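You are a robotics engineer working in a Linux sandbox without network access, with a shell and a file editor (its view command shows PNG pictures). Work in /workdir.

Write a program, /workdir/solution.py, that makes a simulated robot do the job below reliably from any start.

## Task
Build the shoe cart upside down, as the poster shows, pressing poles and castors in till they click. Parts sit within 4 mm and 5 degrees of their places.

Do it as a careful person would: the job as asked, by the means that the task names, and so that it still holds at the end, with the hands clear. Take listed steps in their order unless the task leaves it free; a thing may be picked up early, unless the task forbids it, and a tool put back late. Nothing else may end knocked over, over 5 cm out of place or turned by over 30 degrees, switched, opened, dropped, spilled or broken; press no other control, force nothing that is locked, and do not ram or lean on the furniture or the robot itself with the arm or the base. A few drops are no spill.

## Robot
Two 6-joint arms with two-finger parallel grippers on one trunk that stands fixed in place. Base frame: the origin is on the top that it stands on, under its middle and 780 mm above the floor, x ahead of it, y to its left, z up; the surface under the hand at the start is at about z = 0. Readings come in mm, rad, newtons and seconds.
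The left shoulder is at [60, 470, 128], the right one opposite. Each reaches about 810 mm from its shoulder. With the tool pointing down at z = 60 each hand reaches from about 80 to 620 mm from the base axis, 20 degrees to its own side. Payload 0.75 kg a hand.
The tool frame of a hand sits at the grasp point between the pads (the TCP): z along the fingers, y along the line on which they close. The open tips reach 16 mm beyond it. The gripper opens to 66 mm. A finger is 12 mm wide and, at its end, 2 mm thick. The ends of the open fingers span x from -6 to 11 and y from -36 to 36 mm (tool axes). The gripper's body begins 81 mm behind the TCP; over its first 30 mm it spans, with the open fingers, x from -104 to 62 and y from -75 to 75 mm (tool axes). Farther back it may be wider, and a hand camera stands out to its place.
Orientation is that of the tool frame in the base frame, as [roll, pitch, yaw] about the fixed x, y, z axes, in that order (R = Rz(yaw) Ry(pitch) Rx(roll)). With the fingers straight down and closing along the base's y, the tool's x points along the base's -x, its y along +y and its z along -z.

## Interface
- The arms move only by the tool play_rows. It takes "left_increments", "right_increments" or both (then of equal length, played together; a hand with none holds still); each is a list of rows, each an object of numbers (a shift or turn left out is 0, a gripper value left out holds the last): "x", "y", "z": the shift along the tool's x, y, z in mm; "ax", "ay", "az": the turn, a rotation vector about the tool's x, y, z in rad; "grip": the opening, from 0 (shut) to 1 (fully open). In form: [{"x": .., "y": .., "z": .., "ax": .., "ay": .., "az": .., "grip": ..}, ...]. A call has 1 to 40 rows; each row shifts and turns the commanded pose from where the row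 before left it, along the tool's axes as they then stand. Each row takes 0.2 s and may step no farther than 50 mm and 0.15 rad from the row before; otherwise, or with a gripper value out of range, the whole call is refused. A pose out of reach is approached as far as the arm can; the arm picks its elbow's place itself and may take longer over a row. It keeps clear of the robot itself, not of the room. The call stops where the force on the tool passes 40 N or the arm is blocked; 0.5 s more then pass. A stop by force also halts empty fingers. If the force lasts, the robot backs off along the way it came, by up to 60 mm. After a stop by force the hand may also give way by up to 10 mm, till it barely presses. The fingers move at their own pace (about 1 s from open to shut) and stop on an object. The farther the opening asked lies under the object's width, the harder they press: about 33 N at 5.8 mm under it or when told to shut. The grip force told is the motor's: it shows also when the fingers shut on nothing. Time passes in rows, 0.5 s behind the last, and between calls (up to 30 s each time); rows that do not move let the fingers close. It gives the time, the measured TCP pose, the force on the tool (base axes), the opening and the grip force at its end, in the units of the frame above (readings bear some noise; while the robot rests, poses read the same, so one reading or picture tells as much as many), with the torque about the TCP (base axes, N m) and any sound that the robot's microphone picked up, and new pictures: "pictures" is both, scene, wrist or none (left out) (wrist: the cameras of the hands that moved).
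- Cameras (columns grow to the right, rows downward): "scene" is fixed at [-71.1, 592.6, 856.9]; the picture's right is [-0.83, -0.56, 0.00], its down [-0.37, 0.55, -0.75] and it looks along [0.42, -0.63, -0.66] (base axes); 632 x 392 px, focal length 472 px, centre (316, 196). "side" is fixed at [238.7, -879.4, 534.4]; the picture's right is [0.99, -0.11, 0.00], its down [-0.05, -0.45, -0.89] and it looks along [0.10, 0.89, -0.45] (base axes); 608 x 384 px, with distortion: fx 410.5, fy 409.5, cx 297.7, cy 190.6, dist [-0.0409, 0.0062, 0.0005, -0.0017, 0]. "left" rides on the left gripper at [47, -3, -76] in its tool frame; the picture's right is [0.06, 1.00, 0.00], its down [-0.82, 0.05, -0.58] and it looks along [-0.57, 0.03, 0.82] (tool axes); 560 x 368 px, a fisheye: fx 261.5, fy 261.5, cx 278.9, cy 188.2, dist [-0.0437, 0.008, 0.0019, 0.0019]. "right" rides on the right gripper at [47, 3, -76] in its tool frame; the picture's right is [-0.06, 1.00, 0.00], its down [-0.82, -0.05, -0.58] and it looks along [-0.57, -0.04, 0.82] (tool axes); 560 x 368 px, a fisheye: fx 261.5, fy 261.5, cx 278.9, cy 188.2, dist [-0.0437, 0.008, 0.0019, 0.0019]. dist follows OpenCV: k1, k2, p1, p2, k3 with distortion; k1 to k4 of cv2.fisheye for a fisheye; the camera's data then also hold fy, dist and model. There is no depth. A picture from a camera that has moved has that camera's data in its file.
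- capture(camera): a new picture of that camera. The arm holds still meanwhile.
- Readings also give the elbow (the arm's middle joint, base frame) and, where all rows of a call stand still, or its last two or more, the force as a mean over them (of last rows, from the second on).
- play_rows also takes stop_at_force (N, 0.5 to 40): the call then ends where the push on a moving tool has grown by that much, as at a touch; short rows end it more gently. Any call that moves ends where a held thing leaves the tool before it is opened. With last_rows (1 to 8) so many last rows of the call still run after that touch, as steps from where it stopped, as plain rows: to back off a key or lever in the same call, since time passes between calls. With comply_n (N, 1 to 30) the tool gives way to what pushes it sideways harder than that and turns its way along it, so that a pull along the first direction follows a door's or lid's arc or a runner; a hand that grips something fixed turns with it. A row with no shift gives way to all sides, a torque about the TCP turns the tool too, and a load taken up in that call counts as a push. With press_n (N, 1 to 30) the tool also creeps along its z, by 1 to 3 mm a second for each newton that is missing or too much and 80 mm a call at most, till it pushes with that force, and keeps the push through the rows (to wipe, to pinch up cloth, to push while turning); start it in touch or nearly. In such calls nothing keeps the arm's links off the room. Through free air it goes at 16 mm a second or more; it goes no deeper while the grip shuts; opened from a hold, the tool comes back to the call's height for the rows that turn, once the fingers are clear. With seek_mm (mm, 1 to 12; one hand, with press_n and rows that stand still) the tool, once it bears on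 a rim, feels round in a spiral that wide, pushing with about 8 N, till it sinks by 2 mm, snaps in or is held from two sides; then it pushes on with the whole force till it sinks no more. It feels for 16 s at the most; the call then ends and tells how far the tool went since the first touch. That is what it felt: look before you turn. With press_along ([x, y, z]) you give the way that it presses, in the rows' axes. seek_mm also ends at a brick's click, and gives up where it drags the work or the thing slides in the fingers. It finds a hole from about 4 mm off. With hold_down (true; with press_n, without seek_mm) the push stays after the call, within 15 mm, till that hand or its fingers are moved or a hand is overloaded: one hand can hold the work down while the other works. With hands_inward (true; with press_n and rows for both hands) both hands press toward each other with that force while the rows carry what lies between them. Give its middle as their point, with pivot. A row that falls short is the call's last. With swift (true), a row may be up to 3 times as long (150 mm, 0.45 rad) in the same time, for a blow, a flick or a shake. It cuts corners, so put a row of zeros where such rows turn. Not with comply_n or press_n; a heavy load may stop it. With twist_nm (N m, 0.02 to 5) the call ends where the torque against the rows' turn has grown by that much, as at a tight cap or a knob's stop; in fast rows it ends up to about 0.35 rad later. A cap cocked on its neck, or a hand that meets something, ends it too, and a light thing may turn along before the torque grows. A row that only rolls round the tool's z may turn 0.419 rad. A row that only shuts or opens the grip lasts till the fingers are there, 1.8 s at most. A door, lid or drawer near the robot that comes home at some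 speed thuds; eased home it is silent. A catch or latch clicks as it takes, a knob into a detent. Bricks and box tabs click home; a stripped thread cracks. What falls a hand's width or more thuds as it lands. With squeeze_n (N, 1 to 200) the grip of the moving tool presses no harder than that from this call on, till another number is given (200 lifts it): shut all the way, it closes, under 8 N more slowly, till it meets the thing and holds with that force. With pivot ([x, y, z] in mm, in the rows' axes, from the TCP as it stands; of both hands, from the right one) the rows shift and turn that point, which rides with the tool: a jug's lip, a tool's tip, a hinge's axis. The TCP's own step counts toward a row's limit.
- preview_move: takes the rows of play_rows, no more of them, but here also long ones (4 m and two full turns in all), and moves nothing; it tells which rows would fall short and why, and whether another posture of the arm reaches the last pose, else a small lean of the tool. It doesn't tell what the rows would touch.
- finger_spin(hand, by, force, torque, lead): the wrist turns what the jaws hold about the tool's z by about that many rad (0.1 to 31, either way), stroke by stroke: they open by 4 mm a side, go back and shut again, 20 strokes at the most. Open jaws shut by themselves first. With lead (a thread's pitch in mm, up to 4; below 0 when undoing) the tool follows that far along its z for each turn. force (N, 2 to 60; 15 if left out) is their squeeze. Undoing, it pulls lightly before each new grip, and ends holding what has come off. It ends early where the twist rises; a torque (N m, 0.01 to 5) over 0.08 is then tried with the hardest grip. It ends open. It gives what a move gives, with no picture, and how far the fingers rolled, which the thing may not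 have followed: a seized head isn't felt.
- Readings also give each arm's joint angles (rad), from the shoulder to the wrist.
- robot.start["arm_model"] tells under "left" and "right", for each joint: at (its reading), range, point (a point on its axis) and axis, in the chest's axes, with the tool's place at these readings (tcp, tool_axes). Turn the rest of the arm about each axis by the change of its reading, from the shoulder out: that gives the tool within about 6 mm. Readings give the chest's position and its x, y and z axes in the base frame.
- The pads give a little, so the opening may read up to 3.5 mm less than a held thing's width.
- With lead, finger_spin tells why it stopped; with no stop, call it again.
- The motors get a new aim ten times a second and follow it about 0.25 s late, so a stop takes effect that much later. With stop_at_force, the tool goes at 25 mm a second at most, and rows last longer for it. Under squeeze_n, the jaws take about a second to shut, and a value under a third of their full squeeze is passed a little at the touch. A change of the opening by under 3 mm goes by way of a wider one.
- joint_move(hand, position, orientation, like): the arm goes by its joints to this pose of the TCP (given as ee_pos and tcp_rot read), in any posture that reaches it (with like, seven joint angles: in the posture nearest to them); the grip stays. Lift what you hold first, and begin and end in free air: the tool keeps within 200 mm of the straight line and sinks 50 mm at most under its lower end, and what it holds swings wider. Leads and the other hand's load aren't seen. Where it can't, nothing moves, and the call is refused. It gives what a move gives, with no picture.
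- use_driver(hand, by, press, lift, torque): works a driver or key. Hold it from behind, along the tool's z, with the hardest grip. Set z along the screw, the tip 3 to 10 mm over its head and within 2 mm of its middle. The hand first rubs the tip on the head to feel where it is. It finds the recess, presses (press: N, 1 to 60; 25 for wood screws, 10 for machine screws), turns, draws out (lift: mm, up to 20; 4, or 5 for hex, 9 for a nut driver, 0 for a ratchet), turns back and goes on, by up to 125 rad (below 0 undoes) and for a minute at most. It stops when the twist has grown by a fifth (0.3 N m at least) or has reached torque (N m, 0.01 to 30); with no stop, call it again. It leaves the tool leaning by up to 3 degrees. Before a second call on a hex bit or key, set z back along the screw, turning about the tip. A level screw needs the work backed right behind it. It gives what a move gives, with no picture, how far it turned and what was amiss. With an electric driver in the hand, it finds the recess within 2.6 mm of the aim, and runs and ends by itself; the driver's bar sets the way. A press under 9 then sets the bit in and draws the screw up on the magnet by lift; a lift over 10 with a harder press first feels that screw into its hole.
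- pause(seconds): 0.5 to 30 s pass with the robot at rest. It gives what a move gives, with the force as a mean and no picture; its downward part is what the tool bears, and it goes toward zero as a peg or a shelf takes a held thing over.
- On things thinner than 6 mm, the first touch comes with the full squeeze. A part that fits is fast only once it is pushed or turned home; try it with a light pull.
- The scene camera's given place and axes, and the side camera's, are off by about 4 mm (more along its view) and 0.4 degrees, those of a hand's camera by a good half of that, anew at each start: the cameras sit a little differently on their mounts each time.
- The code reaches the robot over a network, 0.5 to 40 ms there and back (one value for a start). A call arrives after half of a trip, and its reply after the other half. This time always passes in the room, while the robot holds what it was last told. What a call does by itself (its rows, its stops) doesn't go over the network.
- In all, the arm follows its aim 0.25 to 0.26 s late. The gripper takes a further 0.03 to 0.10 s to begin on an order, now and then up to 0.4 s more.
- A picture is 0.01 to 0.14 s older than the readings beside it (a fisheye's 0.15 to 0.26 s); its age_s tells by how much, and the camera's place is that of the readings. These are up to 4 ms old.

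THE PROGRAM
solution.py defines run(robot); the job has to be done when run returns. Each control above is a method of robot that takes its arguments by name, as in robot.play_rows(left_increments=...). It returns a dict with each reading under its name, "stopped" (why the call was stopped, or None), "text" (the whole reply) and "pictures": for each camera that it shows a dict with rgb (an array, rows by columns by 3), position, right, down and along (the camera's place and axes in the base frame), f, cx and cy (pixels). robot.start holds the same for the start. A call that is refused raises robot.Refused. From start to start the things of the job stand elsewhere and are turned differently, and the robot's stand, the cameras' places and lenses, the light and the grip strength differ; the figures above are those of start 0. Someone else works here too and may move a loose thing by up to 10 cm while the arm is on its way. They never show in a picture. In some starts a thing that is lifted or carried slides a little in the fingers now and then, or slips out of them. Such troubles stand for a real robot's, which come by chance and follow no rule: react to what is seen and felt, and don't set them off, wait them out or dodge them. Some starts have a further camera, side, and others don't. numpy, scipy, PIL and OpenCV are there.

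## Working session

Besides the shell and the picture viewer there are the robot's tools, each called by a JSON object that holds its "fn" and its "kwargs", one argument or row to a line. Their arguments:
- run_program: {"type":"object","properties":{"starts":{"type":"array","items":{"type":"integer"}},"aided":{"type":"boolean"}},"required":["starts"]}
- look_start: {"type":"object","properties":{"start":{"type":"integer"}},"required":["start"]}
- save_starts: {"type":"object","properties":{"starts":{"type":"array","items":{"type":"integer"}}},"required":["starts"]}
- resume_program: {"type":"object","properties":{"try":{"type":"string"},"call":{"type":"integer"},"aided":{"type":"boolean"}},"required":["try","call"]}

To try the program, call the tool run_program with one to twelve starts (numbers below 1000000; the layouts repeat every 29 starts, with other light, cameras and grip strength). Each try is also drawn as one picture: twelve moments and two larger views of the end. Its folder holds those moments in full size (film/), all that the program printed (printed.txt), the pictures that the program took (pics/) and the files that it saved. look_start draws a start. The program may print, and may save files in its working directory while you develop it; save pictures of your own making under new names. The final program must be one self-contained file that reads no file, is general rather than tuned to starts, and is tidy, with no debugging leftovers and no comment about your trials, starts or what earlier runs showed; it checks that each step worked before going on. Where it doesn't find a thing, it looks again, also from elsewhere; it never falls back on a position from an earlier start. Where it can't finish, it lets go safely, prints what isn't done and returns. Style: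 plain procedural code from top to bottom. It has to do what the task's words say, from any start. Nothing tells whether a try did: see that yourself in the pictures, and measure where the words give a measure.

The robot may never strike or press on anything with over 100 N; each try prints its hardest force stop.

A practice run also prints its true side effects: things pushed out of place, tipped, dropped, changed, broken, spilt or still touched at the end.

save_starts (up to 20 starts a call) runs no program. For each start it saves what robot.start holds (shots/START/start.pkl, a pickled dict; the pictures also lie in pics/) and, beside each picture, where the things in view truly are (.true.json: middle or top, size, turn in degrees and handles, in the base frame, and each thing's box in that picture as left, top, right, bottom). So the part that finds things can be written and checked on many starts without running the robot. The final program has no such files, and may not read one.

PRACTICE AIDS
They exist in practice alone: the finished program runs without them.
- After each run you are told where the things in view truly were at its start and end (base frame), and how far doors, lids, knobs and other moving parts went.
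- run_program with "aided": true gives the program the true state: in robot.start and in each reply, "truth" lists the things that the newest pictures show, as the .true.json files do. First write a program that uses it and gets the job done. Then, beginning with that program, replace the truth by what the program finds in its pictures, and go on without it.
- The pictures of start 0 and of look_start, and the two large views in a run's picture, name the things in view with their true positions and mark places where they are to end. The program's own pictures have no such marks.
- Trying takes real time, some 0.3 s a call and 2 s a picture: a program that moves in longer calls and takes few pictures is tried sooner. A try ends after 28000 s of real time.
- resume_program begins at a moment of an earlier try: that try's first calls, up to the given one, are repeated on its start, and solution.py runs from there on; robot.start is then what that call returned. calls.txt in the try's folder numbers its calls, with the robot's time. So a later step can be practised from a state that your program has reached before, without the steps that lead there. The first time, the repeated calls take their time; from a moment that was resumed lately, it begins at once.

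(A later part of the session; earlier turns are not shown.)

{"fn": "run_program", "kwargs": {
  "starts": [45,47,48,49,52,53,55,56,57,71]
}}

```text
start 45: the program ran to its end; ended at 1258 s after 686 calls; force stops 0; side effects: none; picture: runs/036_start45/film.png
truly, at the start (base frame, mm): white cart shelf middle [385.0, 8.0, 17.0], turned -1.0 degrees; blue cart shelf middle [385.0, 270.0, 17.0], turned 0.0 degrees; castor sleeve middle [198.0, -106.0, 11.0], turned 52.0 degrees; castor sleeve middle [195.0, -172.0, 11.0], turned -89.0 degrees; castor sleeve middle [188.0, -305.0, 11.0], turned -84.0 degrees; castor sleeve middle [618.0, -250.0, 17.0], turned -88.0 degrees; cart pole middle [396.0, -262.0, 28.0], turned -90.0 degrees; castor middle [277.0, -212.0, 16.0], turned 113.0 degrees; cart pole middle [396.0, -302.0, 28.0], turned -90.0 degrees; castor middle [275.0, -146.0, 28.0], turned 165.0 degrees; cart pole middle [396.0, -342.0, 28.0], turned -90.0 degrees; castor middle [359.0, -148.0, 28.0], turned -1.0 degrees; cart pole middle [396.0, -382.0, 28.0], turned -90.0 degrees; castor middle [600.0, -153.0, 8.0], turned -34.0 degrees; sponge middle [290.0, 500.0, 16.0]; lid of the brown polish middle [280.0, -480.0, 16.0], turned -80.0 degrees
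truly, at the end (base frame, mm): white cart shelf middle [380.0, 10.0, 17.0], turned 0.0 degrees; blue cart shelf middle [380.0, 10.0, 285.0], turned 180.0 degrees; castor sleeve middle [547.0, 111.0, 319.0], turned 112.0 degrees; castor sleeve middle [214.0, 112.0, 319.0], turned 61.0 degrees; castor sleeve middle [546.0, -92.0, 319.0], turned -149.0 degrees; castor sleeve middle [214.0, -90.0, 319.0], turned -45.0 degrees; cart pole middle [213.0, -90.0, 162.0], turned -91.0 degrees; castor middle [222.0, 121.0, 343.0], turned -45.0 degrees; cart pole middle [546.0, -92.0, 162.0], turned -89.0 degrees; castor middle [550.0, 100.0, 343.0], turned -165.0 degrees; cart pole middle [214.0, 113.0, 162.0], turned 29.0 degrees; castor middle [549.0, -82.0, 343.0], turned -15.0 degrees; cart pole middle [547.0, 111.0, 162.0], turned -59.0 degrees; castor middle [224.0, -87.0, 343.0], turned -76.0 degrees; sponge middle [290.0, 500.0, 16.0]; lid of the brown polish middle [280.0, -480.0, 16.0], turned -80.0 degrees
truly, parts that move: second cart wheel pair turns from 0 (shut) to 360 (open) degrees: 1.2 at the start, 1.1 to 3.6 on the way, 3.6 at the end; third cart wheel pair turns from 0 (shut) to 360 (open) degrees: 2804.7 at the start, 2804.7 to 31957 on the way, 31956.4 at the end; first cart wheel pair turns from 0 (shut) to 360 (open) degrees: -2.2 at the start, -2.3 to -0.6 on the way, -2.3 at the end; fourth cart wheel pair turns from 0 (shut) to 360 (open) degrees: -7.3 at the start, -7.3 to -6.3 on the way, -6.6 at the end; spray bottle trigger turns from 0 (shut) to 20 (open) degrees: -0 at the start, -0 to -0 on the way, -0 at the end; right drawer of the bench slides from 0 (shut) to 360 (open) mm: 0 at the start, 0 to 0 on the way, 0 at the end

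start 47: the program ran to its end; ended at 1317 s after 744 calls; force stops 0; side effects: none; picture: runs/036_start47/film.png
truly, at the start (base frame, mm): white cart shelf middle [385.0, 55.0, 17.0], turned 0.0 degrees; blue cart shelf middle [385.0, 320.0, 17.0], turned 0.0 degrees; castor sleeve middle [181.0, -236.0, 11.0], turned 94.0 degrees; castor sleeve middle [195.0, -98.0, 17.0], turned -26.0 degrees; castor sleeve middle [575.0, -153.0, 17.0], turned 32.0 degrees; castor sleeve middle [592.0, -82.0, 17.0], turned 117.0 degrees; cart pole middle [385.0, -223.0, 28.0], turned -90.0 degrees; castor middle [208.0, -165.0, 13.0], turned -142.0 degrees; cart pole middle [384.0, -263.0, 28.0], turned -90.0 degrees; castor middle [354.0, -123.0, 35.0], turned -90.0 degrees; cart pole middle [385.0, -303.0, 28.0], turned -90.0 degrees; castor middle [574.0, -241.0, 12.0], turned 118.0 degrees; cart pole middle [385.0, -343.0, 28.0], turned -90.0 degrees; castor middle [599.0, -6.0, 8.0], turned 5.0 degrees; second cart wheel pair middle [356.0, -123.0, 59.0], turned to -0.0 degrees (shut 0.0, open 360.0); sponge middle [290.0, 550.0, 16.0]
truly, at the end (base frame, mm): white cart shelf middle [383.0, 52.0, 17.0], turned -1.0 degrees; blue cart shelf middle [383.0, 52.0, 285.0], turned 179.0 degrees; castor sleeve middle [218.0, 155.0, 319.0], turned 97.0 degrees; castor sleeve middle [551.0, 152.0, 318.0], turned -25.0 degrees; castor sleeve middle [216.0, -48.0, 319.0], turned 110.0 degrees; castor sleeve middle [548.0, -51.0, 318.0], turned 101.0 degrees; cart pole middle [218.0, 155.0, 162.0], turned 13.0 degrees; castor middle [554.0, 141.0, 343.0], turned -163.0 degrees; cart pole middle [549.0, -51.0, 162.0], turned -90.0 degrees; castor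 middle [219.0, -37.0, 343.0], turned -15.0 degrees; cart pole middle [216.0, -48.0, 162.0], turned -70.0 degrees; castor middle [552.0, -41.0, 343.0], turned -15.0 degrees; cart pole middle [551.0, 152.0, 162.0], turned 2.0 degrees; castor middle [212.0, 146.0, 343.0], turned 150.0 degrees; lid of the brown polish middle [280.0, -430.0, 16.0], turned -80.0 degrees; lid of the black polish middle [330.0, -530.0, 16.0], turned -115.0 degrees
truly, parts that move: second cart wheel pair turns from 0 (shut) to 360 (open) degrees: -0 at the start, -0 to 2.2 on the way, 1.7 at the end; first cart wheel pair turns from 0 (shut) to 360 (open) degrees: 15 at the start, 15 to 18.3 on the way, 18.3 at the end; fourth cart wheel pair turns from 0 (shut) to 360 (open) degrees: 6.1 at the start, 6.1 to 10 on the way, 9.6 at the end; third cart wheel pair turns from 0 (shut) to 360 (open) degrees: 16.7 at the start, 16.4 to 17.4 on the way, 16.4 at the end; spray bottle trigger turns from 0 (shut) to 20 (open) degrees: -0 at the start, -0 to -0 on the way, -0 at the end; right drawer of the bench slides from 0 (shut) to 360 (open) mm: 0 at the start, 0 to 0 on the way, 0 at the end

start 48: the program ran to its end; ended at 1660 s after 944 calls; force stops 0; side effects: none; picture: runs/036_start48/film.png
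truly, at the start (base frame, mm): white cart shelf middle [385.0, 5.0, 17.0], turned 0.0 degrees; blue cart shelf middle [385.0, 270.0, 17.0], turned 0.0 degrees; castor sleeve middle [298.0, -219.0, 25.0], turned 30.0 degrees; castor sleeve middle [197.0, -235.0, 17.0], turned 41.0 degrees; castor sleeve middle [572.0, -256.0, 17.0], turned -6.0 degrees; castor sleeve middle [504.0, -237.0, 25.0], turned 110.0 degrees; cart pole middle [385.0, -273.0, 28.0], turned -90.0 degrees; castor middle [246.0, -219.0, 16.0], turned -173.0 degrees; cart pole middle [385.0, -313.0, 28.0], turned -90.0 degrees; castor middle [354.0, -173.0, 35.0], turned -90.0 degrees; cart pole middle [385.0, -353.0, 28.0], turned -90.0 degrees; castor middle [426.0, -224.0, 26.0], turned 50.0 degrees; cart pole middle [385.0, -393.0, 28.0], turned -90.0 degrees; castor middle [666.0, -189.0, 11.0], turned -63.0 degrees; sponge middle [290.0, 500.0, 16.0]; lid of the brown polish middle [280.0, -480.0, 16.0], turned -80.0 degrees
truly, at the end (base frame, mm): white cart shelf middle [377.0, -7.0, 17.0], turned -2.0 degrees; blue cart shelf middle [377.0, -7.0, 285.0], turned 178.0 degrees; castor sleeve middle [213.0, 99.0, 319.0], turned -19.0 degrees; castor sleeve middle [547.0, 89.0, 319.0], turned 55.0 degrees; castor sleeve middle [208.0, -104.0, 319.0], turned 22.0 degrees; castor sleeve middle [540.0, -114.0, 319.0], turned 40.0 degrees; cart pole middle [207.0, -103.0, 162.0], turned -94.0 degrees; castor middle [217.0, 110.0, 343.0], turned -17.0 degrees; cart pole middle [213.0, 99.0, 162.0], turned 16.0 degrees; castor middle [218.0, -101.0, 343.0], turned -77.0 degrees; cart pole middle [540.0, -114.0, 162.0], turned -79.0 degrees; castor middle [549.0, 79.0, 343.0], turned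 -168.0 degrees; cart pole middle [546.0, 89.0, 162.0], turned -62.0 degrees; castor middle [542.0, -103.0, 343.0], turned -13.0 degrees; sponge middle [290.0, 500.0, 16.0]; lid of the brown polish middle [280.0, -480.0, 16.0], turned -80.0 degrees
truly, parts that move: second cart wheel pair turns from 0 (shut) to 360 (open) degrees: -0 at the start, -0 to 0.6 on the way, 0.5 at the end; first cart wheel pair turns from 0 (shut) to 360 (open) degrees: -1.6 at the start, -1.6 to 0.3 on the way, 0.1 at the end; third cart wheel pair turns from 0 (shut) to 360 (open) degrees: -0.5 at the start, -0.5 to 53.5 on the way, 53.3 at the end; fourth cart wheel pair turns from 0 (shut) to 360 (open) degrees: 8.7 at the start, -0.4 to 28.7 on the way, 27.2 at the end; middle drawer of the bench slides from 0 (shut) to 360 (open) mm: 0 at the start, 0 to 0 on the way, 0 at the end; spray bottle trigger turns from 0 (shut) to 20 (open) degrees: -0 at the start, -0 to -0 on the way, -0 at the end

start 49: the program ran to its end; ended at 1236 s after 704 calls; force stops 0; side effects: none; picture: runs/036_start49/film.png
truly, at the start (base frame, mm): white cart shelf middle [385.0, 5.0, 17.0], turned 0.0 degrees; blue cart shelf middle [385.0, 270.0, 17.0], turned 0.0 degrees; castor sleeve middle [257.0, -226.0, 25.0], turned -90.0 degrees; castor sleeve middle [498.0, -213.0, 25.0], turned -17.0 degrees; castor sleeve middle [439.0, -201.0, 25.0], turned 7.0 degrees; castor sleeve middle [581.0, -153.0, 17.0], turned -149.0 degrees; cart pole middle [385.0, -273.0, 28.0], turned -90.0 degrees; castor middle [269.0, -173.0, 35.0], turned -90.0 degrees; cart pole middle [385.0, -313.0, 28.0], turned -90.0 degrees; castor middle [337.0, -222.0, 16.0], turned 170.0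 degrees; cart pole middle [385.0, -353.0, 28.0], turned -90.0 degrees; castor middle [188.0, -198.0, 8.0], turned 131.0 degrees; cart pole middle [385.0, -393.0, 28.0], turned -90.0 degrees; castor middle [628.0, -240.0, 8.0], turned 178.0 degrees; sponge middle [290.0, 500.0, 16.0]; second cart wheel pair middle [334.0, -240.0, 31.0], turned to -8.5 degrees (shut 0.0, open 360.0)
truly, at the end (base frame, mm): white cart shelf middle [378.0, 3.0, 17.0], turned 0.0 degrees; blue cart shelf middle [378.0, 3.0, 285.0], turned -180.0 degrees; castor sleeve middle [211.0, -99.0, 318.0], turned -46.0 degrees; castor sleeve middle [211.0, 104.0, 319.0], turned -44.0 degrees; castor sleeve middle [545.0, -99.0, 319.0], turned -36.0 degrees; castor sleeve middle [544.0, 105.0, 319.0], turned -119.0 degrees; cart pole middle [211.0, 104.0, 162.0], turned 14.0 degrees; castor middle [547.0, 94.0, 343.0], turned -163.0 degrees; cart pole middle [545.0, -99.0, 162.0], turned -91.0 degrees; castor middle [550.0, -89.0, 343.0], turned -30.0 degrees; cart pole middle [544.0, 104.0, 162.0], turned -56.0 degrees; castor middle [217.0, 113.0, 343.0], turned -30.0 degrees; cart pole middle [212.0, -99.0, 162.0], turned -75.0 degrees; castor middle [217.0, -90.0, 343.0], turned -29.0 degrees; lid of the brown polish middle [280.0, -480.0, 16.0], turned -80.0 degrees; sponge middle [290.0, 500.0, 16.0]
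truly, parts that move: second cart wheel pair turns from 0 (shut) to 360 (open) degrees: -8.5 at the start, -8.5 to -6.4 on the way, -6.4 at the end; first cart wheel pair turns from 0 (shut) to 360 (open) degrees: -0 at the start, -2 to 0.4 on the way, 0.4 at the end; spray bottle trigger turns from 0 (shut) to 20 (open) degrees: -0 at the start, -0 to -0 on the way, -0 at the end; third cart wheel pair turns from 0 (shut) to 360 (open) degrees: 7.8 at the start, 7.8 to 10.3 on the way, 10.3 at the end; fourth cart wheel pair turns from 0 (shut) to 360 (open) degrees: 6.1 at the start, 6.1 to 7.5 on the way, 7.5 at the end; middle drawer of the bench slides from 0 (shut) to 360 (open) mm: 0 at the start, 0 to 0 on the way, 0 at the end

start 52: the program ran to its end; ended at 981 s after 603 calls; force stops 0; side effects: kit pole is still touched; picture: runs/036_start52/film.png
truly, at the start (base frame, mm): white cart shelf middle [385.0, 5.0, 17.0], turned 0.0 degrees; blue cart shelf middle [385.0, 270.0, 17.0], turned 0.0 degrees; castor sleeve middle [248.0, -226.0, 25.0], turned -154.0 degrees; castor sleeve middle [319.0, -211.0, 25.0], turned -101.0 degrees; castor sleeve middle [179.0, -316.0, 11.0], turned 86.0 degrees; castor sleeve middle [596.0, -176.0, 17.0], turned -157.0 degrees; cart pole middle [382.0, -256.0, 28.0], turned -87.0 degrees; castor middle [165.0, -145.0, 18.0], turned -70.0 degrees; cart pole middle [384.0, -296.0, 28.0], turned -87.0 degrees; castor middle [346.0, -157.0, 35.0], turned -87.0 degrees; cart pole middle [385.0, -336.0, 28.0], turned -87.0 degrees; castor middle [378.0, -212.0, 16.0], turned 90.0 degrees; cart pole middle [387.0, -376.0, 28.0], turned -87.0 degrees; castor middle [540.0, -198.0, 16.0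], turned -125.0 degrees; second cart wheel pair middle [348.0, -157.0, 59.0], turned to -0.0 degrees (shut 0.0, open 360.0); third cart wheel pair middle [359.0, -212.0, 31.0], turned to 47.3 degrees (shut 0.0, open 360.0)
truly, at the end (base frame, mm): white cart shelf middle [383.0, -3.0, 17.0], turned 2.0 degrees; blue cart shelf middle [385.0, 270.0, 17.0], turned 0.0 degrees; castor sleeve middle [248.0, -227.0, 25.0], turned -154.0 degrees; castor sleeve middle [319.0, -211.0, 25.0], turned -101.0 degrees; castor sleeve middle [179.0, -316.0, 11.0], turned 86.0 degrees; castor sleeve middle [596.0, -176.0, 17.0], turned -157.0 degrees; cart pole middle [545.0, 104.0, 162.0], turned -58.0 degrees; castor middle [165.0, -145.0, 18.0], turned -70.0 degrees; cart pole middle [553.0, -99.0, 162.0], turned -87.0 degrees; castor middle [347.0, -158.0, 35.0], turned -87.0 degrees; cart pole middle [269.0, -489.0, 322.0], turned 89.0 degrees; castor middle [378.0, -212.0, 16.0], turned 90.0 degrees; cart pole middle [213.0, 92.0, 162.0], turned 31.0 degrees; castor middle [541.0, -199.0, 16.0], turned -125.0 degrees; lid of the brown polish middle [280.0, -480.0, 16.0], turned -80.0 degrees; sponge middle [290.0, 500.0, 16.0]
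truly, parts that move: second cart wheel pair turns from 0 (shut) to 360 (open) degrees: -0 at the start, -0 to -0 on the way, -0 at the end; third cart wheel pair turns from 0 (shut) to 360 (open) degrees: 47.3 at the start, 47.3 to 47.3 on the way, 47.3 at the end; first cart wheel pair turns from 0 (shut) to 360 (open) degrees: -3.3 at the start, -3.3 to -3.3 on the way, -3.3 at the end; fourth cart wheel pair turns from 0 (shut) to 360 (open) degrees: -4.2 at the start, -4.2 to -4.2 on the way, -4.2 at the end; middle drawer of the bench slides from 0 (shut) to 360 (open) mm: 0 at the start, 0 to 0 on the way, 0 at the end

start 53: the program ran to its end; ended at 1362 s after 780 calls; force stops 0; side effects: none; picture: runs/036_start53/film.png
truly, at the start (base frame, mm): white cart shelf middle [385.0, 63.0, 17.0], turned 0.0 degrees; blue cart shelf middle [385.0, 320.0, 17.0], turned 0.0 degrees; castor sleeve middle [176.0, -119.0, 11.0], turned 84.0 degrees; castor sleeve middle [597.0, -216.0, 11.0], turned -91.0 degrees; castor sleeve middle [600.0, -280.0, 11.0], turned 104.0 degrees; castor sleeve middle [575.0, -176.0, 17.0], turned 20.0 degrees; cart pole middle [385.0, -223.0, 28.0], turned -90.0 degrees; castor middle [377.0, -173.0, 16.0], turned 85.0 degrees; cart pole middle [385.0, -263.0, 28.0], turned -90.0 degrees; castor middle [393.0, -86.0, 25.0], turned 90.0 degrees; cart pole middle [385.0, -303.0, 28.0], turned -90.0 degrees; castor middle [288.0, -107.0, 28.0], turned -180.0 degrees; cart pole middle [385.0, -343.0, 28.0], turned -90.0 degrees; castor middle [467.0, -171.0, 26.0], turned 30.0 degrees; third cart wheel pair middle [288.0, -114.0, 50.0], turned to 4.0 degrees (shut 0.0, open 360.0); first cart wheel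 pair middle [358.0, -172.0, 31.0], turned to -2.3 degrees (shut 0.0, open 360.0)
truly, at the end (base frame, mm): white cart shelf middle [378.0, 58.0, 17.0], turned 0.0 degrees; blue cart shelf middle [378.0, 58.0, 285.0], turned 180.0 degrees; castor sleeve middle [544.0, 159.0, 319.0], turned 159.0 degrees; castor sleeve middle [212.0, 161.0, 319.0], turned -61.0 degrees; castor sleeve middle [544.0, -45.0, 319.0], turned -29.0 degrees; castor sleeve middle [211.0, -43.0, 319.0], turned 95.0 degrees; cart pole middle [544.0, -44.0, 162.0], turned -93.0 degrees; castor middle [549.0, -35.0, 343.0], turned -31.0 degrees; cart pole middle [211.0, 160.0, 162.0], turned 15.0 degrees; castor middle [208.0, 150.0, 343.0], turned 164.0 degrees; cart pole middle [211.0, -43.0, 162.0], turned -73.0 degrees; castor middle [544.0, 148.0, 343.0], turned 180.0 degrees; cart pole middle [544.0, 159.0, 162.0], turned 2.0 degrees; castor middle [218.0, -50.0, 343.0], turned -135.0 degrees; sponge middle [290.0, 550.0, 16.0]; lid of the brown polish middle [280.0, -430.0, 16.0], turned -80.0 degrees
truly, parts that move: third cart wheel pair turns from 0 (shut) to 360 (open) degrees: 4 at the start, 2.7 to 4 on the way, 2.7 at the end; first cart wheel pair turns from 0 (shut) to 360 (open) degrees: -2.3 at the start, -2.5 to -1.4 on the way, -1.7 at the end; second cart wheel pair turns from 0 (shut) to 360 (open) degrees: -1.1 at the start, -4.1 to -0.9 on the way, -1.9 at the end; fourth cart wheel pair turns from 0 (shut) to 360 (open) degrees: 1 at the start, -7.4 to 3.3 on the way, 3.3 at the end; right drawer of the bench slides from 0 (shut) to 360 (open) mm: 0 at the start, 0 to 0 on the way, 0 at the end; spray bottle trigger turns from 0 (shut) to 20 (open) degrees: -0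 at the start, -0 to -0 on the way, -0 at the end; middle drawer of the bench slides from 0 (shut) to 360 (open) mm: 0 at the start, 0 to 0 on the way, 0 at the end

start 55: the program ran to its end; ended at 1263 s after 723 calls; force stops 0; side effects: none; picture: runs/036_start55/film.png
truly, at the start (base frame, mm): white cart shelf middle [333.0, 73.0, 17.0], turned -1.0 degrees; blue cart shelf middle [347.0, 319.0, 17.0], turned -2.0 degrees; castor sleeve middle [544.0, -246.0, 11.0], turned 85.0 degrees; castor sleeve middle [498.0, -174.0, 25.0], turned 93.0 degrees; castor sleeve middle [554.0, -137.0, 17.0], turned -67.0 degrees; castor sleeve middle [545.0, -100.0, 17.0], turned 150.0 degrees; cart pole middle [335.0, -223.0, 28.0], turned -90.0 degrees; castor middle [163.0, -91.0, 12.0], turned 2.0 degrees; cart pole middle [335.0, -263.0, 28.0], turned -90.0 degrees; castor middle [304.0, -78.0, 23.0], turned -90.0 degrees; cart pole middle [335.0, -303.0, 28.0], turned -90.0 degrees; castor middle [420.0, -178.0, 16.0], turned -116.0 degrees; cart pole middle [335.0, -343.0, 28.0], turned -90.0 degrees; castor middle [454.0, -72.0, 18.0], turned -157.0 degrees; spray bottle trigger middle [566.0, 513.0, 225.0], turned to -0.0 degrees (shut 0.0, open 20.0); lid of the black polish middle [280.0, -530.0, 16.0], turned -115.0 degrees
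truly, at the end (base frame, mm): white cart shelf middle [332.0, 70.0, 17.0], turned 0.0 degrees; blue cart shelf middle [332.0, 70.0, 285.0], turned 180.0 degrees; castor sleeve middle [165.0, 172.0, 319.0], turned 42.0 degrees; castor sleeve middle [498.0, -32.0, 319.0], turned 46.0 degrees; castor sleeve middle [499.0, 171.0, 319.0], turned -5.0 degrees; castor sleeve middle [165.0, -31.0, 319.0], turned 179.0 degrees; cart pole middle [165.0, -31.0, 162.0], turned -62.0 degrees; castor middle [501.0, -21.0, 343.0], turned -14.0 degrees; cart pole middle [498.0, -32.0, 162.0], turned -87.0 degrees; castor middle [498.0, 160.0, 343.0], turned 178.0 degrees; cart pole middle [498.0, 171.0, 162.0], turned -21.0 degrees; castor middle [171.0, -22.0, 343.0], turned -31.0 degrees; cart pole middle [165.0, 172.0, 162.0], turned 33.0 degrees; castor middle [160.0, 163.0, 343.0], turned 149.0 degrees; spray bottle trigger middle [566.0, 513.0, 225.0], turned to -0.0 degrees (shut 0.0, open 20.0); lid of the black polish middle [280.0, -530.0, 16.0], turned -115.0 degrees
truly, parts that move: spray bottle trigger turns from 0 (shut) to 20 (open) degrees: -0 at the start, -0 to -0 on the way, -0 at the end; first cart wheel pair turns from 0 (shut) to 360 (open) degrees: -3.9 at the start, -4.1 to -3.1 on the way, -4.1 at the end; second cart wheel pair turns from 0 (shut) to 360 (open) degrees: 16.1 at the start, 15.1 to 16.8 on the way, 15.1 at the end; fourth cart wheel pair turns from 0 (shut) to 360 (open) degrees: 9.6 at the start, 9.6 to 10.3 on the way, 10.2 at the end; third cart wheel pair turns from 0 (shut) to 360 (open) degrees: -0.9 at the start, -1.1 to -0.6 on the way, -1.1 at the end

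start 56: the program ran to its end; ended at 1289 s after 748 calls; force stops 0; side effects: none; picture: runs/036_start56/film.png
truly, at the start (base frame, mm): white cart shelf middle [385.0, 6.0, 17.0], turned 0.0 degrees; blue cart shelf middle [385.0, 270.0, 17.0], turned 0.0 degrees; castor sleeve middle [400.0, -221.0, 25.0], turned -44.0 degrees; castor sleeve middle [577.0, -131.0, 11.0], turned 145.0 degrees; castor sleeve middle [582.0, -310.0, 11.0], turned -105.0 degrees; castor sleeve middle [488.0, -223.0, 25.0], turned 25.0 degrees; cart pole middle [385.0, -273.0, 28.0], turned -90.0 degrees; castor middle [269.0, -173.0, 35.0], turned -90.0 degrees; cart pole middle [385.0, -313.0, 28.0], turned -90.0 degrees; castor middle [157.0, -299.0, 18.0], turned -108.0 degrees; cart pole middle [385.0, -353.0, 28.0], turned -90.0 degrees; castor middle [439.0, -173.0, 35.0], turned -90.0 degrees; cart pole middle [385.0, -393.0, 28.0], turned -90.0 degrees; castor middle [596.0, -209.0, 8.0], turned 172.0 degrees; first cart wheel pair middle [271.0, -173.0, 59.0], turned to -0.0 degrees (shut 0.0, open 360.0); sponge middle [290.0, 500.0, 16.0]
truly, at the end (base frame, mm): white cart shelf middle [381.0, 4.0, 17.0], turned 0.0 degrees; blue cart shelf middle [381.0, 4.0, 285.0], turned 180.0 degrees; castor sleeve middle [548.0, 105.0, 319.0], turned 92.0 degrees; castor sleeve middle [215.0, 106.0, 319.0], turned -88.0 degrees; castor sleeve middle [548.0, -97.0, 319.0], turned 56.0 degrees; castor sleeve middle [215.0, -98.0, 319.0], turned -80.0 degrees; cart pole middle [548.0, -98.0, 162.0], turned -86.0 degrees; castor middle [557.0, -92.0, 343.0], turned -59.0 degrees; cart pole middle [215.0, 106.0, 162.0], turned 16.0 degrees; castor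 middle [210.0, 96.0, 343.0], turned 151.0 degrees; cart pole middle [215.0, -97.0, 162.0], turned -89.0 degrees; castor middle [551.0, 95.0, 343.0], turned -165.0 degrees; cart pole middle [548.0, 105.0, 162.0], turned -61.0 degrees; castor middle [225.0, -94.0, 343.0], turned -73.0 degrees; lid of the brown polish middle [280.0, -480.0, 16.0], turned -80.0 degrees; sponge middle [290.0, 500.0, 16.0]
truly, parts that move: first cart wheel pair turns from 0 (shut) to 360 (open) degrees: -0 at the start, -1.9 to 0.2 on the way, 0.2 at the end; third cart wheel pair turns from 0 (shut) to 360 (open) degrees: 0 at the start, -1 to 3.6 on the way, 3.6 at the end; fourth cart wheel pair turns from 0 (shut) to 360 (open) degrees: 11 at the start, 10.7 to 11.4 on the way, 10.7 at the end; second cart wheel pair turns from 0 (shut) to 360 (open) degrees: 4.2 at the start, 1.8 to 4.2 on the way, 2.5 at the end; middle drawer of the bench slides from 0 (shut) to 360 (open) mm: 0 at the start, 0 to 0 on the way, 0 at the end; spray bottle trigger turns from 0 (shut) to 20 (open) degrees: -0 at the start, -0 to -0 on the way, -0 at the end

start 57: the program ran to its end; ended at 1459 s after 849 calls; force stops 0; side effects: none; picture: runs/036_start57/film.png
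truly, at the start (base frame, mm): white cart shelf middle [385.0, 7.0, 17.0], turned -1.0 degrees; blue cart shelf middle [385.0, 270.0, 17.0], turned 0.0 degrees; castor sleeve middle [178.0, -302.0, 11.0], turned 94.0 degrees; castor sleeve middle [219.0, -123.0, 11.0], turned 180.0 degrees; castor sleeve middle [186.0, -236.0, 11.0], turned 91.0 degrees; castor sleeve middle [310.0, -219.0, 25.0], turned -71.0 degrees; cart pole middle [385.0, -274.0, 28.0], turned -90.0 degrees; castor middle [270.0, -173.0, 35.0], turned -90.0 degrees; cart pole middle [385.0, -314.0, 28.0], turned -90.0 degrees; castor middle [355.0, -174.0, 35.0], turned -90.0 degrees; cart pole middle [384.0, -354.0, 28.0], turned -90.0 degrees; castor middle [440.0, -174.0, 35.0], turned -90.0 degrees; cart pole middle [384.0, -394.0, 28.0], turned -90.0 degrees; castor middle [587.0, -186.0, 18.0], turned -120.0 degrees; sponge middle [290.0, 500.0, 16.0]; lid of the brown polish middle [280.0, -480.0, 16.0], turned -80.0 degrees
truly, at the end (base frame, mm): white cart shelf middle [386.0, 13.0, 17.0], turned -1.0 degrees; blue cart shelf middle [386.0, 13.0, 285.0], turned 179.0 degrees; castor sleeve middle [550.0, -91.0, 319.0], turned -56.0 degrees; castor sleeve middle [218.0, -86.0, 319.0], turned 64.0 degrees; castor sleeve middle [221.0, 117.0, 319.0], turned -84.0 degrees; castor sleeve middle [553.0, 112.0, 319.0], turned -109.0 degrees; cart pole middle [221.0, 117.0, 162.0], turned 9.0 degrees; castor middle [554.0, -81.0, 343.0], turned -18.0 degrees; cart pole middle [551.0, -91.0, 162.0], turned -91.0 degrees; castor middle [553.0, 101.0, 343.0], turned 177.0 degrees; cart pole middle [218.0, -86.0, 162.0], turned -76.0 degrees; castor middle [228.0, -83.0, 343.0], turned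 -75.0 degrees; cart pole middle [554.0, 112.0, 162.0], turned -11.0 degrees; castor middle [215.0, 108.0, 343.0], turned 146.0 degrees; lid of the brown polish middle [280.0, -480.0, 16.0], turned -80.0 degrees; sponge middle [290.0, 500.0, 16.0]
truly, parts that move: second cart wheel pair turns from 0 (shut) to 360 (open) degrees: -0 at the start, -0.2 to 26.2 on the way, 22.4 at the end; first cart wheel pair turns from 0 (shut) to 360 (open) degrees: -0 at the start, -0 to 2.7 on the way, 2.7 at the end; third cart wheel pair turns from 0 (shut) to 360 (open) degrees: -0 at the start, -3.2 to 0.1 on the way, -2.5 at the end; fourth cart wheel pair turns from 0 (shut) to 360 (open) degrees: 6.2 at the start, 6.2 to 8.2 on the way, 8.2 at the end; middle drawer of the bench slides from 0 (shut) to 360 (open) mm: 0 at the start, 0 to 0 on the way, 0 at the end; spray bottle trigger turns from 0 (shut) to 20 (open) degrees: -0 at the start, -0 to -0 on the way, -0 at the end

start 71: the program ran to its end; ended at 1574 s after 951 calls; force stops 0; side effects: none; picture: runs/036_start71/film.png
truly, at the start (base frame, mm): white cart shelf middle [335.0, 8.0, 17.0], turned 1.0 degrees; blue cart shelf middle [335.0, 270.0, 17.0], turned 0.0 degrees; castor sleeve middle [423.0, -232.0, 25.0], turned -150.0 degrees; castor sleeve middle [293.0, -226.0, 25.0], turned -90.0 degrees; castor sleeve middle [523.0, -232.0, 17.0], turned 147.0 degrees; castor sleeve middle [549.0, -52.0, 17.0], turned 37.0 degrees; cart pole middle [335.0, -273.0, 28.0], turned -90.0 degrees; castor middle [220.0, -173.0, 35.0], turned -90.0 degrees; cart pole middle [335.0, -313.0, 28.0], turned -90.0 degrees; castor middle [145.0, -207.0, 8.0], turned 151.0 degrees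; cart pole middle [335.0, -353.0, 28.0], turned -90.0 degrees; castor middle [553.0, -191.0, 8.0], turned -101.0 degrees; cart pole middle [335.0, -393.0, 28.0], turned -90.0 degrees; castor middle [385.0, -139.0, 26.0], turned -90.0 degrees; spray bottle trigger middle [566.0, 463.0, 225.0], turned to -0.0 degrees (shut 0.0, open 20.0); sponge middle [240.0, 500.0, 16.0]
truly, at the end (base frame, mm): white cart shelf middle [335.0, 5.0, 17.0], turned 1.0 degrees; blue cart shelf middle [335.0, 5.0, 285.0], turned -179.0 degrees; castor sleeve middle [499.0, 110.0, 319.0], turned 78.0 degrees; castor sleeve middle [504.0, -93.0, 319.0], turned 149.0 degrees; castor sleeve middle [171.0, -100.0, 319.0], turned -179.0 degrees; castor sleeve middle [167.0, 102.0, 319.0], turned 100.0 degrees; cart pole middle [504.0, -93.0, 162.0], turned -89.0 degrees; castor middle [507.0, -82.0, 343.0], turned -15.0 degrees; cart pole middle [167.0, 103.0, 162.0], turned 30.0 degrees; castor middle [182.0, -98.0, 343.0], turned -78.0 degrees; cart pole middle [500.0, 110.0, 162.0], turned -9.0 degrees; castor middle [173.0, 112.0, 343.0], turned -34.0 degrees; cart pole middle [171.0, -100.0, 162.0], turned -74.0 degrees; castor middle [503.0, 99.0, 343.0], turned -162.0 degrees; lid of the brown polish middle [230.0, -480.0, 16.0], turned -80.0 degrees; sponge middle [240.0, 500.0, 16.0]
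truly, parts that move: spray bottle trigger turns from 0 (shut) to 20 (open) degrees: -0 at the start, -0 to -0 on the way, -0 at the end; middle drawer of the bench slides from 0 (shut) to 360 (open) mm: 0 at the start, 0 to 0 on the way, 0 at the end; first cart wheel pair turns from 0 (shut) to 360 (open) degrees: -0 at the start, -1.8 to 0.9 on the way, 0.9 at the end; fourth cart wheel pair turns from 0 (shut) to 360 (open) degrees: 5.1 at the start, 3 to 5.1 on the way, 4 at the end; third cart wheel pair turns from 0 (shut) to 360 (open) degrees: -12.4 at the start, -12.4 to -7.1 on the way, -7.4 at the end; second cart wheel pair turns from 0 (shut) to 360 (open) degrees: -11.7 at the start, -11.7 to -0.7 on the way, -0.7 at the end
```

```bash
cd /workdir; sort -k2 -n mon.txt | tail -3; sort -k4 -n mon.txt | tail -2; for d in runs/036*; do echo $d $(tail -1 $d/out.txt) $(grep -h rss $d/out.txt | tail -1 | awk '{print $NF}'); done; grep -n -E "trying|giving|slipped|built|not fitted|NOCLICK|pop|thud|not quite|did not work" runs/036*/out.txt | grep -v '!' | cut -c1-150
```

```text
runs/036_start45 [686 2581s] cpu 124.08 341
runs/036_start47 [744 2294s] cpu 128.49 300
runs/036_start48 [944 2908s] cpu 161.8 298
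runs/036_start49 [704 2237s] cpu 133.17 302
runs/036_start52 [603 1895s] cpu 96.39 330
runs/036_start53 [780 2388s] cpu 141.45 333
runs/036_start55 [723 2310s] cpu 135.75 292
runs/036_start56 [748 2354s] cpu 130.19 309
runs/036_start57 [849 2686s] cpu 126.48 328
runs/036_start71 [951 2948s] cpu 156.33 334
runs/036_start45/out.txt:411:the cart is built
runs/036_start47/out.txt:432:the cart is built
runs/036_start48/out.txt:417:[748 2335s]   NOCLICK 1
runs/036_start48/out.txt:426:[756 2367s]   NOCLICK 2
runs/036_start48/out.txt:428:[758 2372s]   HEARD ['heard: thud']
runs/036_start48/out.txt:430:[759 2374s]   HEARD ['heard: thud']
runs/036_start48/out.txt:435:trying again: the castor slipped out of the right hand
runs/036_start48/out.txt:548:the cart is built
runs/036_start49/out.txt:163:trying again: the left hand did not get hold of the blue shelf
runs/036_start49/out.txt:278:trying again: the sleeve is not where it was
runs/036_start49/out.txt:437:the cart is built
runs/036_start52/out.txt:149:trying again: the pole or its seat is not seen
runs/036_start52/out.txt:179:trying again: the pole or its seat is not seen
runs/036_start52/out.txt:189:trying again: the left hand does not see the pole
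runs/036_start52/out.txt:228:trying again: the pole or its seat is not seen
runs/036_start52/out.txt:235:trying again: no place to lay the pole down
runs/036_start52/out.txt:245:trying again: the pole or its seat is not seen
runs/036_start52/out.txt:256:trying again: the pole or its seat is not seen
runs/036_start52/out.txt:271:trying again: the left hand did not get hold of the pole
runs/036_start52/out.txt:285:trying again: the pole or its seat is not seen
runs/036_start52/out.txt:286:giving up: build_on did not work in 9 attempts
runs/036_start52/out.txt:289:trying again: no place to lay the pole down
runs/036_start52/out.txt:292:trying again: no place to lay the pole down
runs/036_start52/out.txt:293:empty_hands did not work in 2 attempts
runs/036_start52/out.txt:295:not fitted yet: pole, blue shelf, sleeve, castor
runs/036_start53/out.txt:454:the cart is built
runs/036_start55/out.txt:431:the cart is built
runs/036_start56/out.txt:184:trying again: the sleeve is not where it was
runs/036_start56/out.txt:434:the cart is built
runs/036_start57/out.txt:480:the cart is built
runs/036_start71/out.txt:383:trying again: the castor or its seat is not seen
runs/036_start71/out.txt:448:trying again: the castor or its seat is not seen
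runs/036_start71/out.txt:517:[895 2795s]   NOCLICK 1
runs/036_start71/out.txt:527:[903 2819s]   HEARD ['heard: pop']
runs/036_start71/out.txt:571:the cart is builtsort: cannot read: mon.txt: No such file or directory
sort: cannot read: mon.txt: No such file or directory
```

```bash
cd /workdir; grep -v TEXT runs/036_start52/out.txt | sed -n 48,175p | cut -c1-230
```

```text
[137 534s]   locate v40 0.78 0.77 [ 3.7 -2.6 58.6  0.   0.1  0.4]
[141 541s]   locate v41 0.77 0.77 [ 0.2  3.5 37.6  0.   0.1  0.6]
[142 543s]   arrived [ 0.3  1.8 -1.3  0.   0.2  0.3]
[142 543s]   closed in [ 0.3  1.8 -1.3  0.   0.2  0.3]
[143 545s]    shut right 14.6
[143 545s]   < grasp right 14.6
[146 553s]   < look_in_hand v42 0.77 [ 2.4  1.  -3.2 -0.9  0.3  0.6] gap 14.5
[146 553s]  < pick gap 14.5
[146 553s]  > insert pole right 1 w15 [ -6.  -1. 145.] z[ 0.9 -0.  -0.3]
[152 584s]   < sight v44 off [ 4.4  2.  30.7] tilt [-1.2 -0.2] local [0.3 0.  1.4] doubt 1.74 sc [0.6, 0.65]
[156 601s]   < poise off [-1.3  1.2  8.8] tilt [-0.1  0. ]
[159 606s]   < sight v46 off [-2.4  3.1  7.2] tilt [-0.1  0. ] local [ 1.2 -1.9  1.8] doubt 1.03 sc [0.57, 0.58]
[162 620s]   < poise off [-1.  -0.5  7.2] tilt [0.1 0. ]
[167 633s]    HEARD ['heard: snap']
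[168 636s]   < press height 2.67 [-0.5 -0.2] F [-0.1 -0.8  4. ] 26.2/2 25.7/3 15.6/1 3.5/4 2.7/8 2.9/4
[170 640s]   rss 330
[170 640s]  < insert white [389.2   1.9   0.1] -0.81
[170 640s] CHECKPOINT state_170.pkl
[170 640s] < fit_next None
[170 640s] > fit_next pole [2, 3]
[170 640s]  > pick pole@[ 389. -375.   29.] tilt 90 right w15 [ -4.   0. 141.] z[ 0.9  0.  -0.3] cost 0.0 wider 0.0
[175 657s]   locate v47 0.76 0.76 [ 1.8 -2.6 59.6  0.1 -0.2  0.7]
[180 666s]   locate v48 0.76 0.76 [-0.1 -0.6 37.1 -0.2 -0.3 -0.2]
[181 668s]   arrived [-1.8 -1.5 -1.5  0.  -0.1 -0.4]
[181 668s]   closed in [-1.8 -1.5 -1.5  0.  -0.1 -0.4]
[182 670s]    shut right 14.5
[182 670s]   < grasp right 14.5
[185 678s]   < look_in_hand v49 0.78 [ 0.3  1.  -2.6 -0.4  0.1 -0.4] gap 14.5
[185 678s]  < pick gap 14.5
[185 678s]  > insert pole right 2 w15 [ -6.  -1. 143.] z[ 0.9 -0.  -0.3]
[192 721s]   < sight v51 off [ 2.9  0.9 25.8] tilt [-0.1 -0.4] local [ 0.2 -0.9  1.7] doubt 0.78 sc [0.55, 0.56]
[194 732s]   < poise off [ 0.5 -0.3  7.1] tilt [ 0.1 -0.3]
[197 739s]   < sight v53 off [ 2.5 -1.3  4.1] tilt [-0.2  0.2] local [-1.1 -1.1  4.6] doubt 0.69 sc [0.59, 0.53]
[198 744s]   < poise off [-0.5 -0.1  7.9] tilt [ 0.1 -0.2]
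[203 758s]    HEARD ['heard: snap']
[204 761s]   < press height 0.27 [-2.6  1.8] F [1.  0.3 2.8] 23.3/0 23.3/2 11.1/1 1.3/6 0.3/8 -0.7/3
[206 764s]   rss 330
[206 764s]  < insert white [388.9   1.6   0.1] -0.7
[206 764s] CHECKPOINT state_206.pkl
[206 764s] < fit_next None
[206 764s] > fit_next pole [3]
[206 764s]  > pick pole@[ 387. -335.   29.] tilt 90 right w15 [ -4.   0. 141.] z[ 0.9  0.  -0.3] cost 0.0 wider 0.0
[211 786s]   locate v54 0.76 0.76 [ 4.1 -2.8 58.9  0.2 -0.2  0.5]
[214 792s]   locate v55 0.76 0.76 [ 4.2  4.5 38.6  0.3 -0.4  0.4]
[217 797s]   locate v56 0.75 0.75 [-0.4 -1.  32.3  0.1  0.1 -0. ]
[218 799s]   arrived [ 0.8  0.9 -0.8 -0.2 -0.2  0.2]
[218 799s]   closed in [ 0.8  0.9 -0.8 -0.2 -0.2  0.2]
[219 802s]    shut right 14.5
[219 802s]   < grasp right 14.5
[222 810s]   < look_in_hand v57 0.77 [ 0.1  1.  -0.2 -0.1 -0.2  0.2] gap 14.5
[222 810s]  < pick gap 14.5
[222 810s]  > insert pole right 3 w15 [ -4.  -1. 141.] z[ 0.9 -0.  -0.3]
[229 838s]   < sight v59 off [ 3.6 -4.3 19. ] tilt [-0.7  1. ] local [-1.7  2.7  9.3] doubt 0.97 sc [0.64, 0.57]
[233 854s]   < poise off [0.5 0.9 8.6] tilt [0.2 0. ]
[236 859s]   < sight v61 off [ 2.4  4.4 10.3] tilt [ 0.3 -0.1] local [-3.   0.   5.1] doubt 0.1 sc [0.46, 0.55]
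[238 866s]   < poise off [ 1.  -0.4  7.1] tilt [-0.1 -0.2]
[241 871s]   < sight v63 off [ -8.6  -5.6 -10.2] tilt [4.7 1. ] local [-8.7  1.5 25.7] doubt 1.69 sc [0.45, 0.46]
[245 886s]   < poise off [ 0.  -1.2  7.7] tilt [-0.3  0.3]
[248 892s]   < sight v65 off [-23.1  -0.9  40.3] tilt [3.9 1.1] local [  2.7  -1.3 -18.8] doubt 0.69 sc [0.28, 0.64]
[250 899s]   < poise off [ 0.1 -0.7  8. ] tilt [-0.1  0.2]
[258 915s]   < press height 16.44 [0.3 1.7] F [0.1 1.6 0.3] 23.4/2 20.4/0 17.6/6 17.1/9 16.8/12 16.8/17 16.4/20 16.4/0
[262 922s]   < sight v67 off [-13.5  -4.9  42.5] tilt [2.3 0.9] local [  6.8   1.6 -22.7] doubt 1.59 sc [0.38, 0.67]
[266 941s]   < poise off [ 0.7 -1.4  9.8] tilt [-0.1  0.1]
[269 947s]   < sight v69 off [ 49.7   7.9 -18. ] tilt [-14.8  -1. ] local [-8.5 -5.7 13. ] doubt 0.05 sc [0.36, 0.35]
[273 965s]   < poise off [ 0.3 -1.7  7.2] tilt [ 0.1 -0.1]
[276 970s]   ! sight the pole or its seat is not seen
[276 970s]  ! insert the pole or its seat is not seen
[276 970s] ! fit_next the pole or its seat is not seen
trying again: the pole or its seat is not seen
[277 972s] > fit_next pole [3]
[277 972s]  > find_again white shelf
[280 985s]  < find_again [387.   -6.8  -0.9]
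[282 989s]  < look_in_hand v73 0.46 [ -4.   -0.2   4.3   1.1 -26.7  -0.2] gap 14.5
[282 989s]  > insert pole right 3 w15 [  0.   0. 135.] z[ 0.7  0.  -0.7]
[289 1016s]   < sight v75 off [ 5.9  1.  18.1] tilt [-0.5 -0.3] local [-2.5 -1.5 14.8] doubt 1.28 sc [0.63, 0.61]
[291 1023s]   < poise off [-0.4  0.5  6.8] tilt [0.2 0. ]
[294 1027s]   < sight v77 off [-6.2 -2.   1.8] tilt [1.6 1. ] local [-1.2 -2.  20.1] doubt 1.49 sc [0.58, 0.56]
[296 1035s]   < poise off [ 0.2 -0.8  5.6] tilt [-0.1  0.1]
[299 1040s]   < sight v79 off [-0.3 -0.6  4.1] tilt [0.2 0.3] local [-1.7 -3.  19.1] doubt 0.88 sc [0.54, 0.55]
[301 1047s]   < poise off [ 0.5 -0.2  8.2] tilt [-0.2  0. ]
[307 1060s]   < press height 22.89 [3.7 2.7] F [-0.8  0.3  0.2] 24.1/3 23.0/9 23.2/8 23.3/14 22.9/16 22.9/0
[311 1067s]   < sight v81 off [-1.6 -0.5 15.3] tilt [0.9 1. ] local [-1.5 -0.5 17.4] doubt 1.32 sc [0.52, 0.58]
[314 1077s]   < poise off [-0.5 -1.   7.2] tilt [0.  0.1]
[317 1081s]   < sight v83 off [-0.2  1.2  4.1] tilt [-0.1  0.1] local [-2.1 -2.9 21. ] doubt 1.25 sc [0.46, 0.55]
[321 1094s]   < poise off [-0.3  0.9 10.4] tilt [ 0.2 -0.2]
[328 1109s]   < press height 21.01 [3.4 2.5] F [ 0.4 -0.2 -2.1] 23.9/1 22.1/2 21.4/4 21.7/10 21.3/17 21.0/20 21.0/-2
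[332 1118s]   < sight v85 off [-6.1 -0.9 20.2] tilt [ 2.3 -0.4] local [-2.4  0.2 16.4] doubt 2.35 sc [0.45, 0.6]
[335 1128s]   < poise off [ 0.5 -0.1  9.2] tilt [-0.1 -0.1]
[338 1132s]   < sight v87 off [-6.4 -1.3  2. ] tilt [1.9 1.1] local [-1.2 -2.8 24.8] doubt 1.95 sc [0.36, 0.54]
[342 1146s]   < poise off [-1.4  0.9  7.9] tilt [ 0.1 -0.1]
[345 1151s]   < sight v89 off [ 0.3 -0.6  4.1] tilt [0.2 0. ] local [-2.6 -2.2 23.6] doubt 0.88 sc [0.36, 0.56]
[347 1158s]   < poise off [-0.6 -0.5 10. ] tilt [ 0.1 -0. ]
[357 1178s]   < press height 6.72 [2.8 2.5] F [ 0.7  0.7 -2.1] 24.3/1 21.9/2 16.9/3 11.4/1 7.1/3 6.4/10 6.6/12 6.7/14 6.7/19 6.7/-2
[361 1186s]   < sight v91 off [-7.4 -3.4 13. ] tilt [1.4 0.6] local [-0.4  0.  21.5] doubt 1.81 sc [0.41, 0.57]
[362 1190s]   < poise off [-0.4 -0.2  6.5] tilt [-0.1 -0.2]
[365 1194s]   ! sight the pole or its seat is not seen
[365 1194s]  ! insert the pole or its seat is not seen
[365 1194s] ! fit_next the pole or its seat is not seen
trying again: the pole or its seat is not seen
[366 1197s] > fit_next pole [3]
[366 1197s]  > find_again white shelf
[369 1206s]  < find_again [386.5  -7.3  -0.1]
[371 1210s]  < look_in_hand v95 0.48 [ -2.3  -7.5  17.8   2.4 -13.4   7. ] gap 14.5
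[371 1211s]  > hand_over pole right 7.76
[372 1220s]   RESIDUAL left 8.78
[376 1239s]   < look_in_hand v96 0.47 [  9.9  -2.    2.7   3.7 -16.6   4.3] gap 14.5
[379 1252s]  ! hand_over the left hand does not see the pole
[379 1252s] ! fit_next the left hand does not see the pole
trying again: the left hand does not see the pole
[380 1254s] > fit_next pole [3]
[382 1257s]  < look_in_hand v98 0.53 [ 16.3  -3.8   3.2   1.4 -29.5  -3.4] gap 14.5
[382 1257s]  > insert pole right 3 w15 [  6.   4. 155.] z[ 0.6  0.  -0.8]
[383 1264s]   RESIDUAL left 7.65
[386 1286s]   TAKE_UP left [-0.3  3.5 -4.7 -1.9  2.1  3.4] [0.92, 0.97, 0.75, 0.98, 1.5, -1.47]
[392 1294s]   < sight v100 off [ 3.7 -5.1 31.1] tilt [-0.4  0.3] local [-0.9  4.9 -4.7] doubt 0.05 sc [0.63, 0.59]
[395 1306s]   < poise off [-1.   0.5  7.5] tilt [ 0.1 -0.1]
[398 1310s]   < sight v102 off [2.9 2.5 8.7] tilt [ 0.3 -0. ] local [-4.4  2.5 -5.8] doubt 0.12 sc [0.54, 0.61]
[400 1318s]   < poise off [ 0.8 -0.2  9.1] tilt [0.2 0.2]
[410 1341s]   < press height 6.6 [5.6 0.6] F [-0.4 -0.7 -2.8] 23.4/2 19.8/2 14.2/1 10.1/6 9.6/8 8.4/10 7.9/12 7.5/16 6.6/17 6.2/-3
[414 1350s]   < sight v104 off [-4.8 -2.2 14.6] tilt [1.2 0.2] local [-1.2  5.3 -3.9] doubt 0.57 sc [0.54, 0.56]
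[417 1362s]   < poise off [-0.   0.7  7.7] tilt [ 0.  -0.3]
[420 1367s]   < sight v106 off [ 4.5  1.3 -0.6] tilt [-0.3 -0.4] local [-4.5  5.2  4.8] doubt 0.13 sc [0.47, 0.52]
[421 1372s]   < poise off [0.2 0.2 7.3] tilt [-0.  0.]
[424 1376s]   < sight v108 off [-1.1  0.8 10.2] tilt [0.2 0.2] local [-4.5  4.1 -3.9] doubt 0.55 sc [0.57, 0.63]
[426 1384s]   < poise off [-0.4 -0.8  6.8] tilt [ 0.2 -0.1]
[431 1395s]   < press height 24.31 [ 5.  -0.6] F [1.4 2.  1.6] 24.8/5 24.5/9 24.9/14 24.3/16 24.3/2
[435 1404s]   < sight v110 off [-1.6 -2.  16.9] tilt [-0.1 -0.6] local [-1.6  4.3 -6.8] doubt 0.45 sc [0.56, 0.64]
[437 1411s]   < poise off [ 0.1 -0.1  8.4] tilt [-0.1 -0. ]
```

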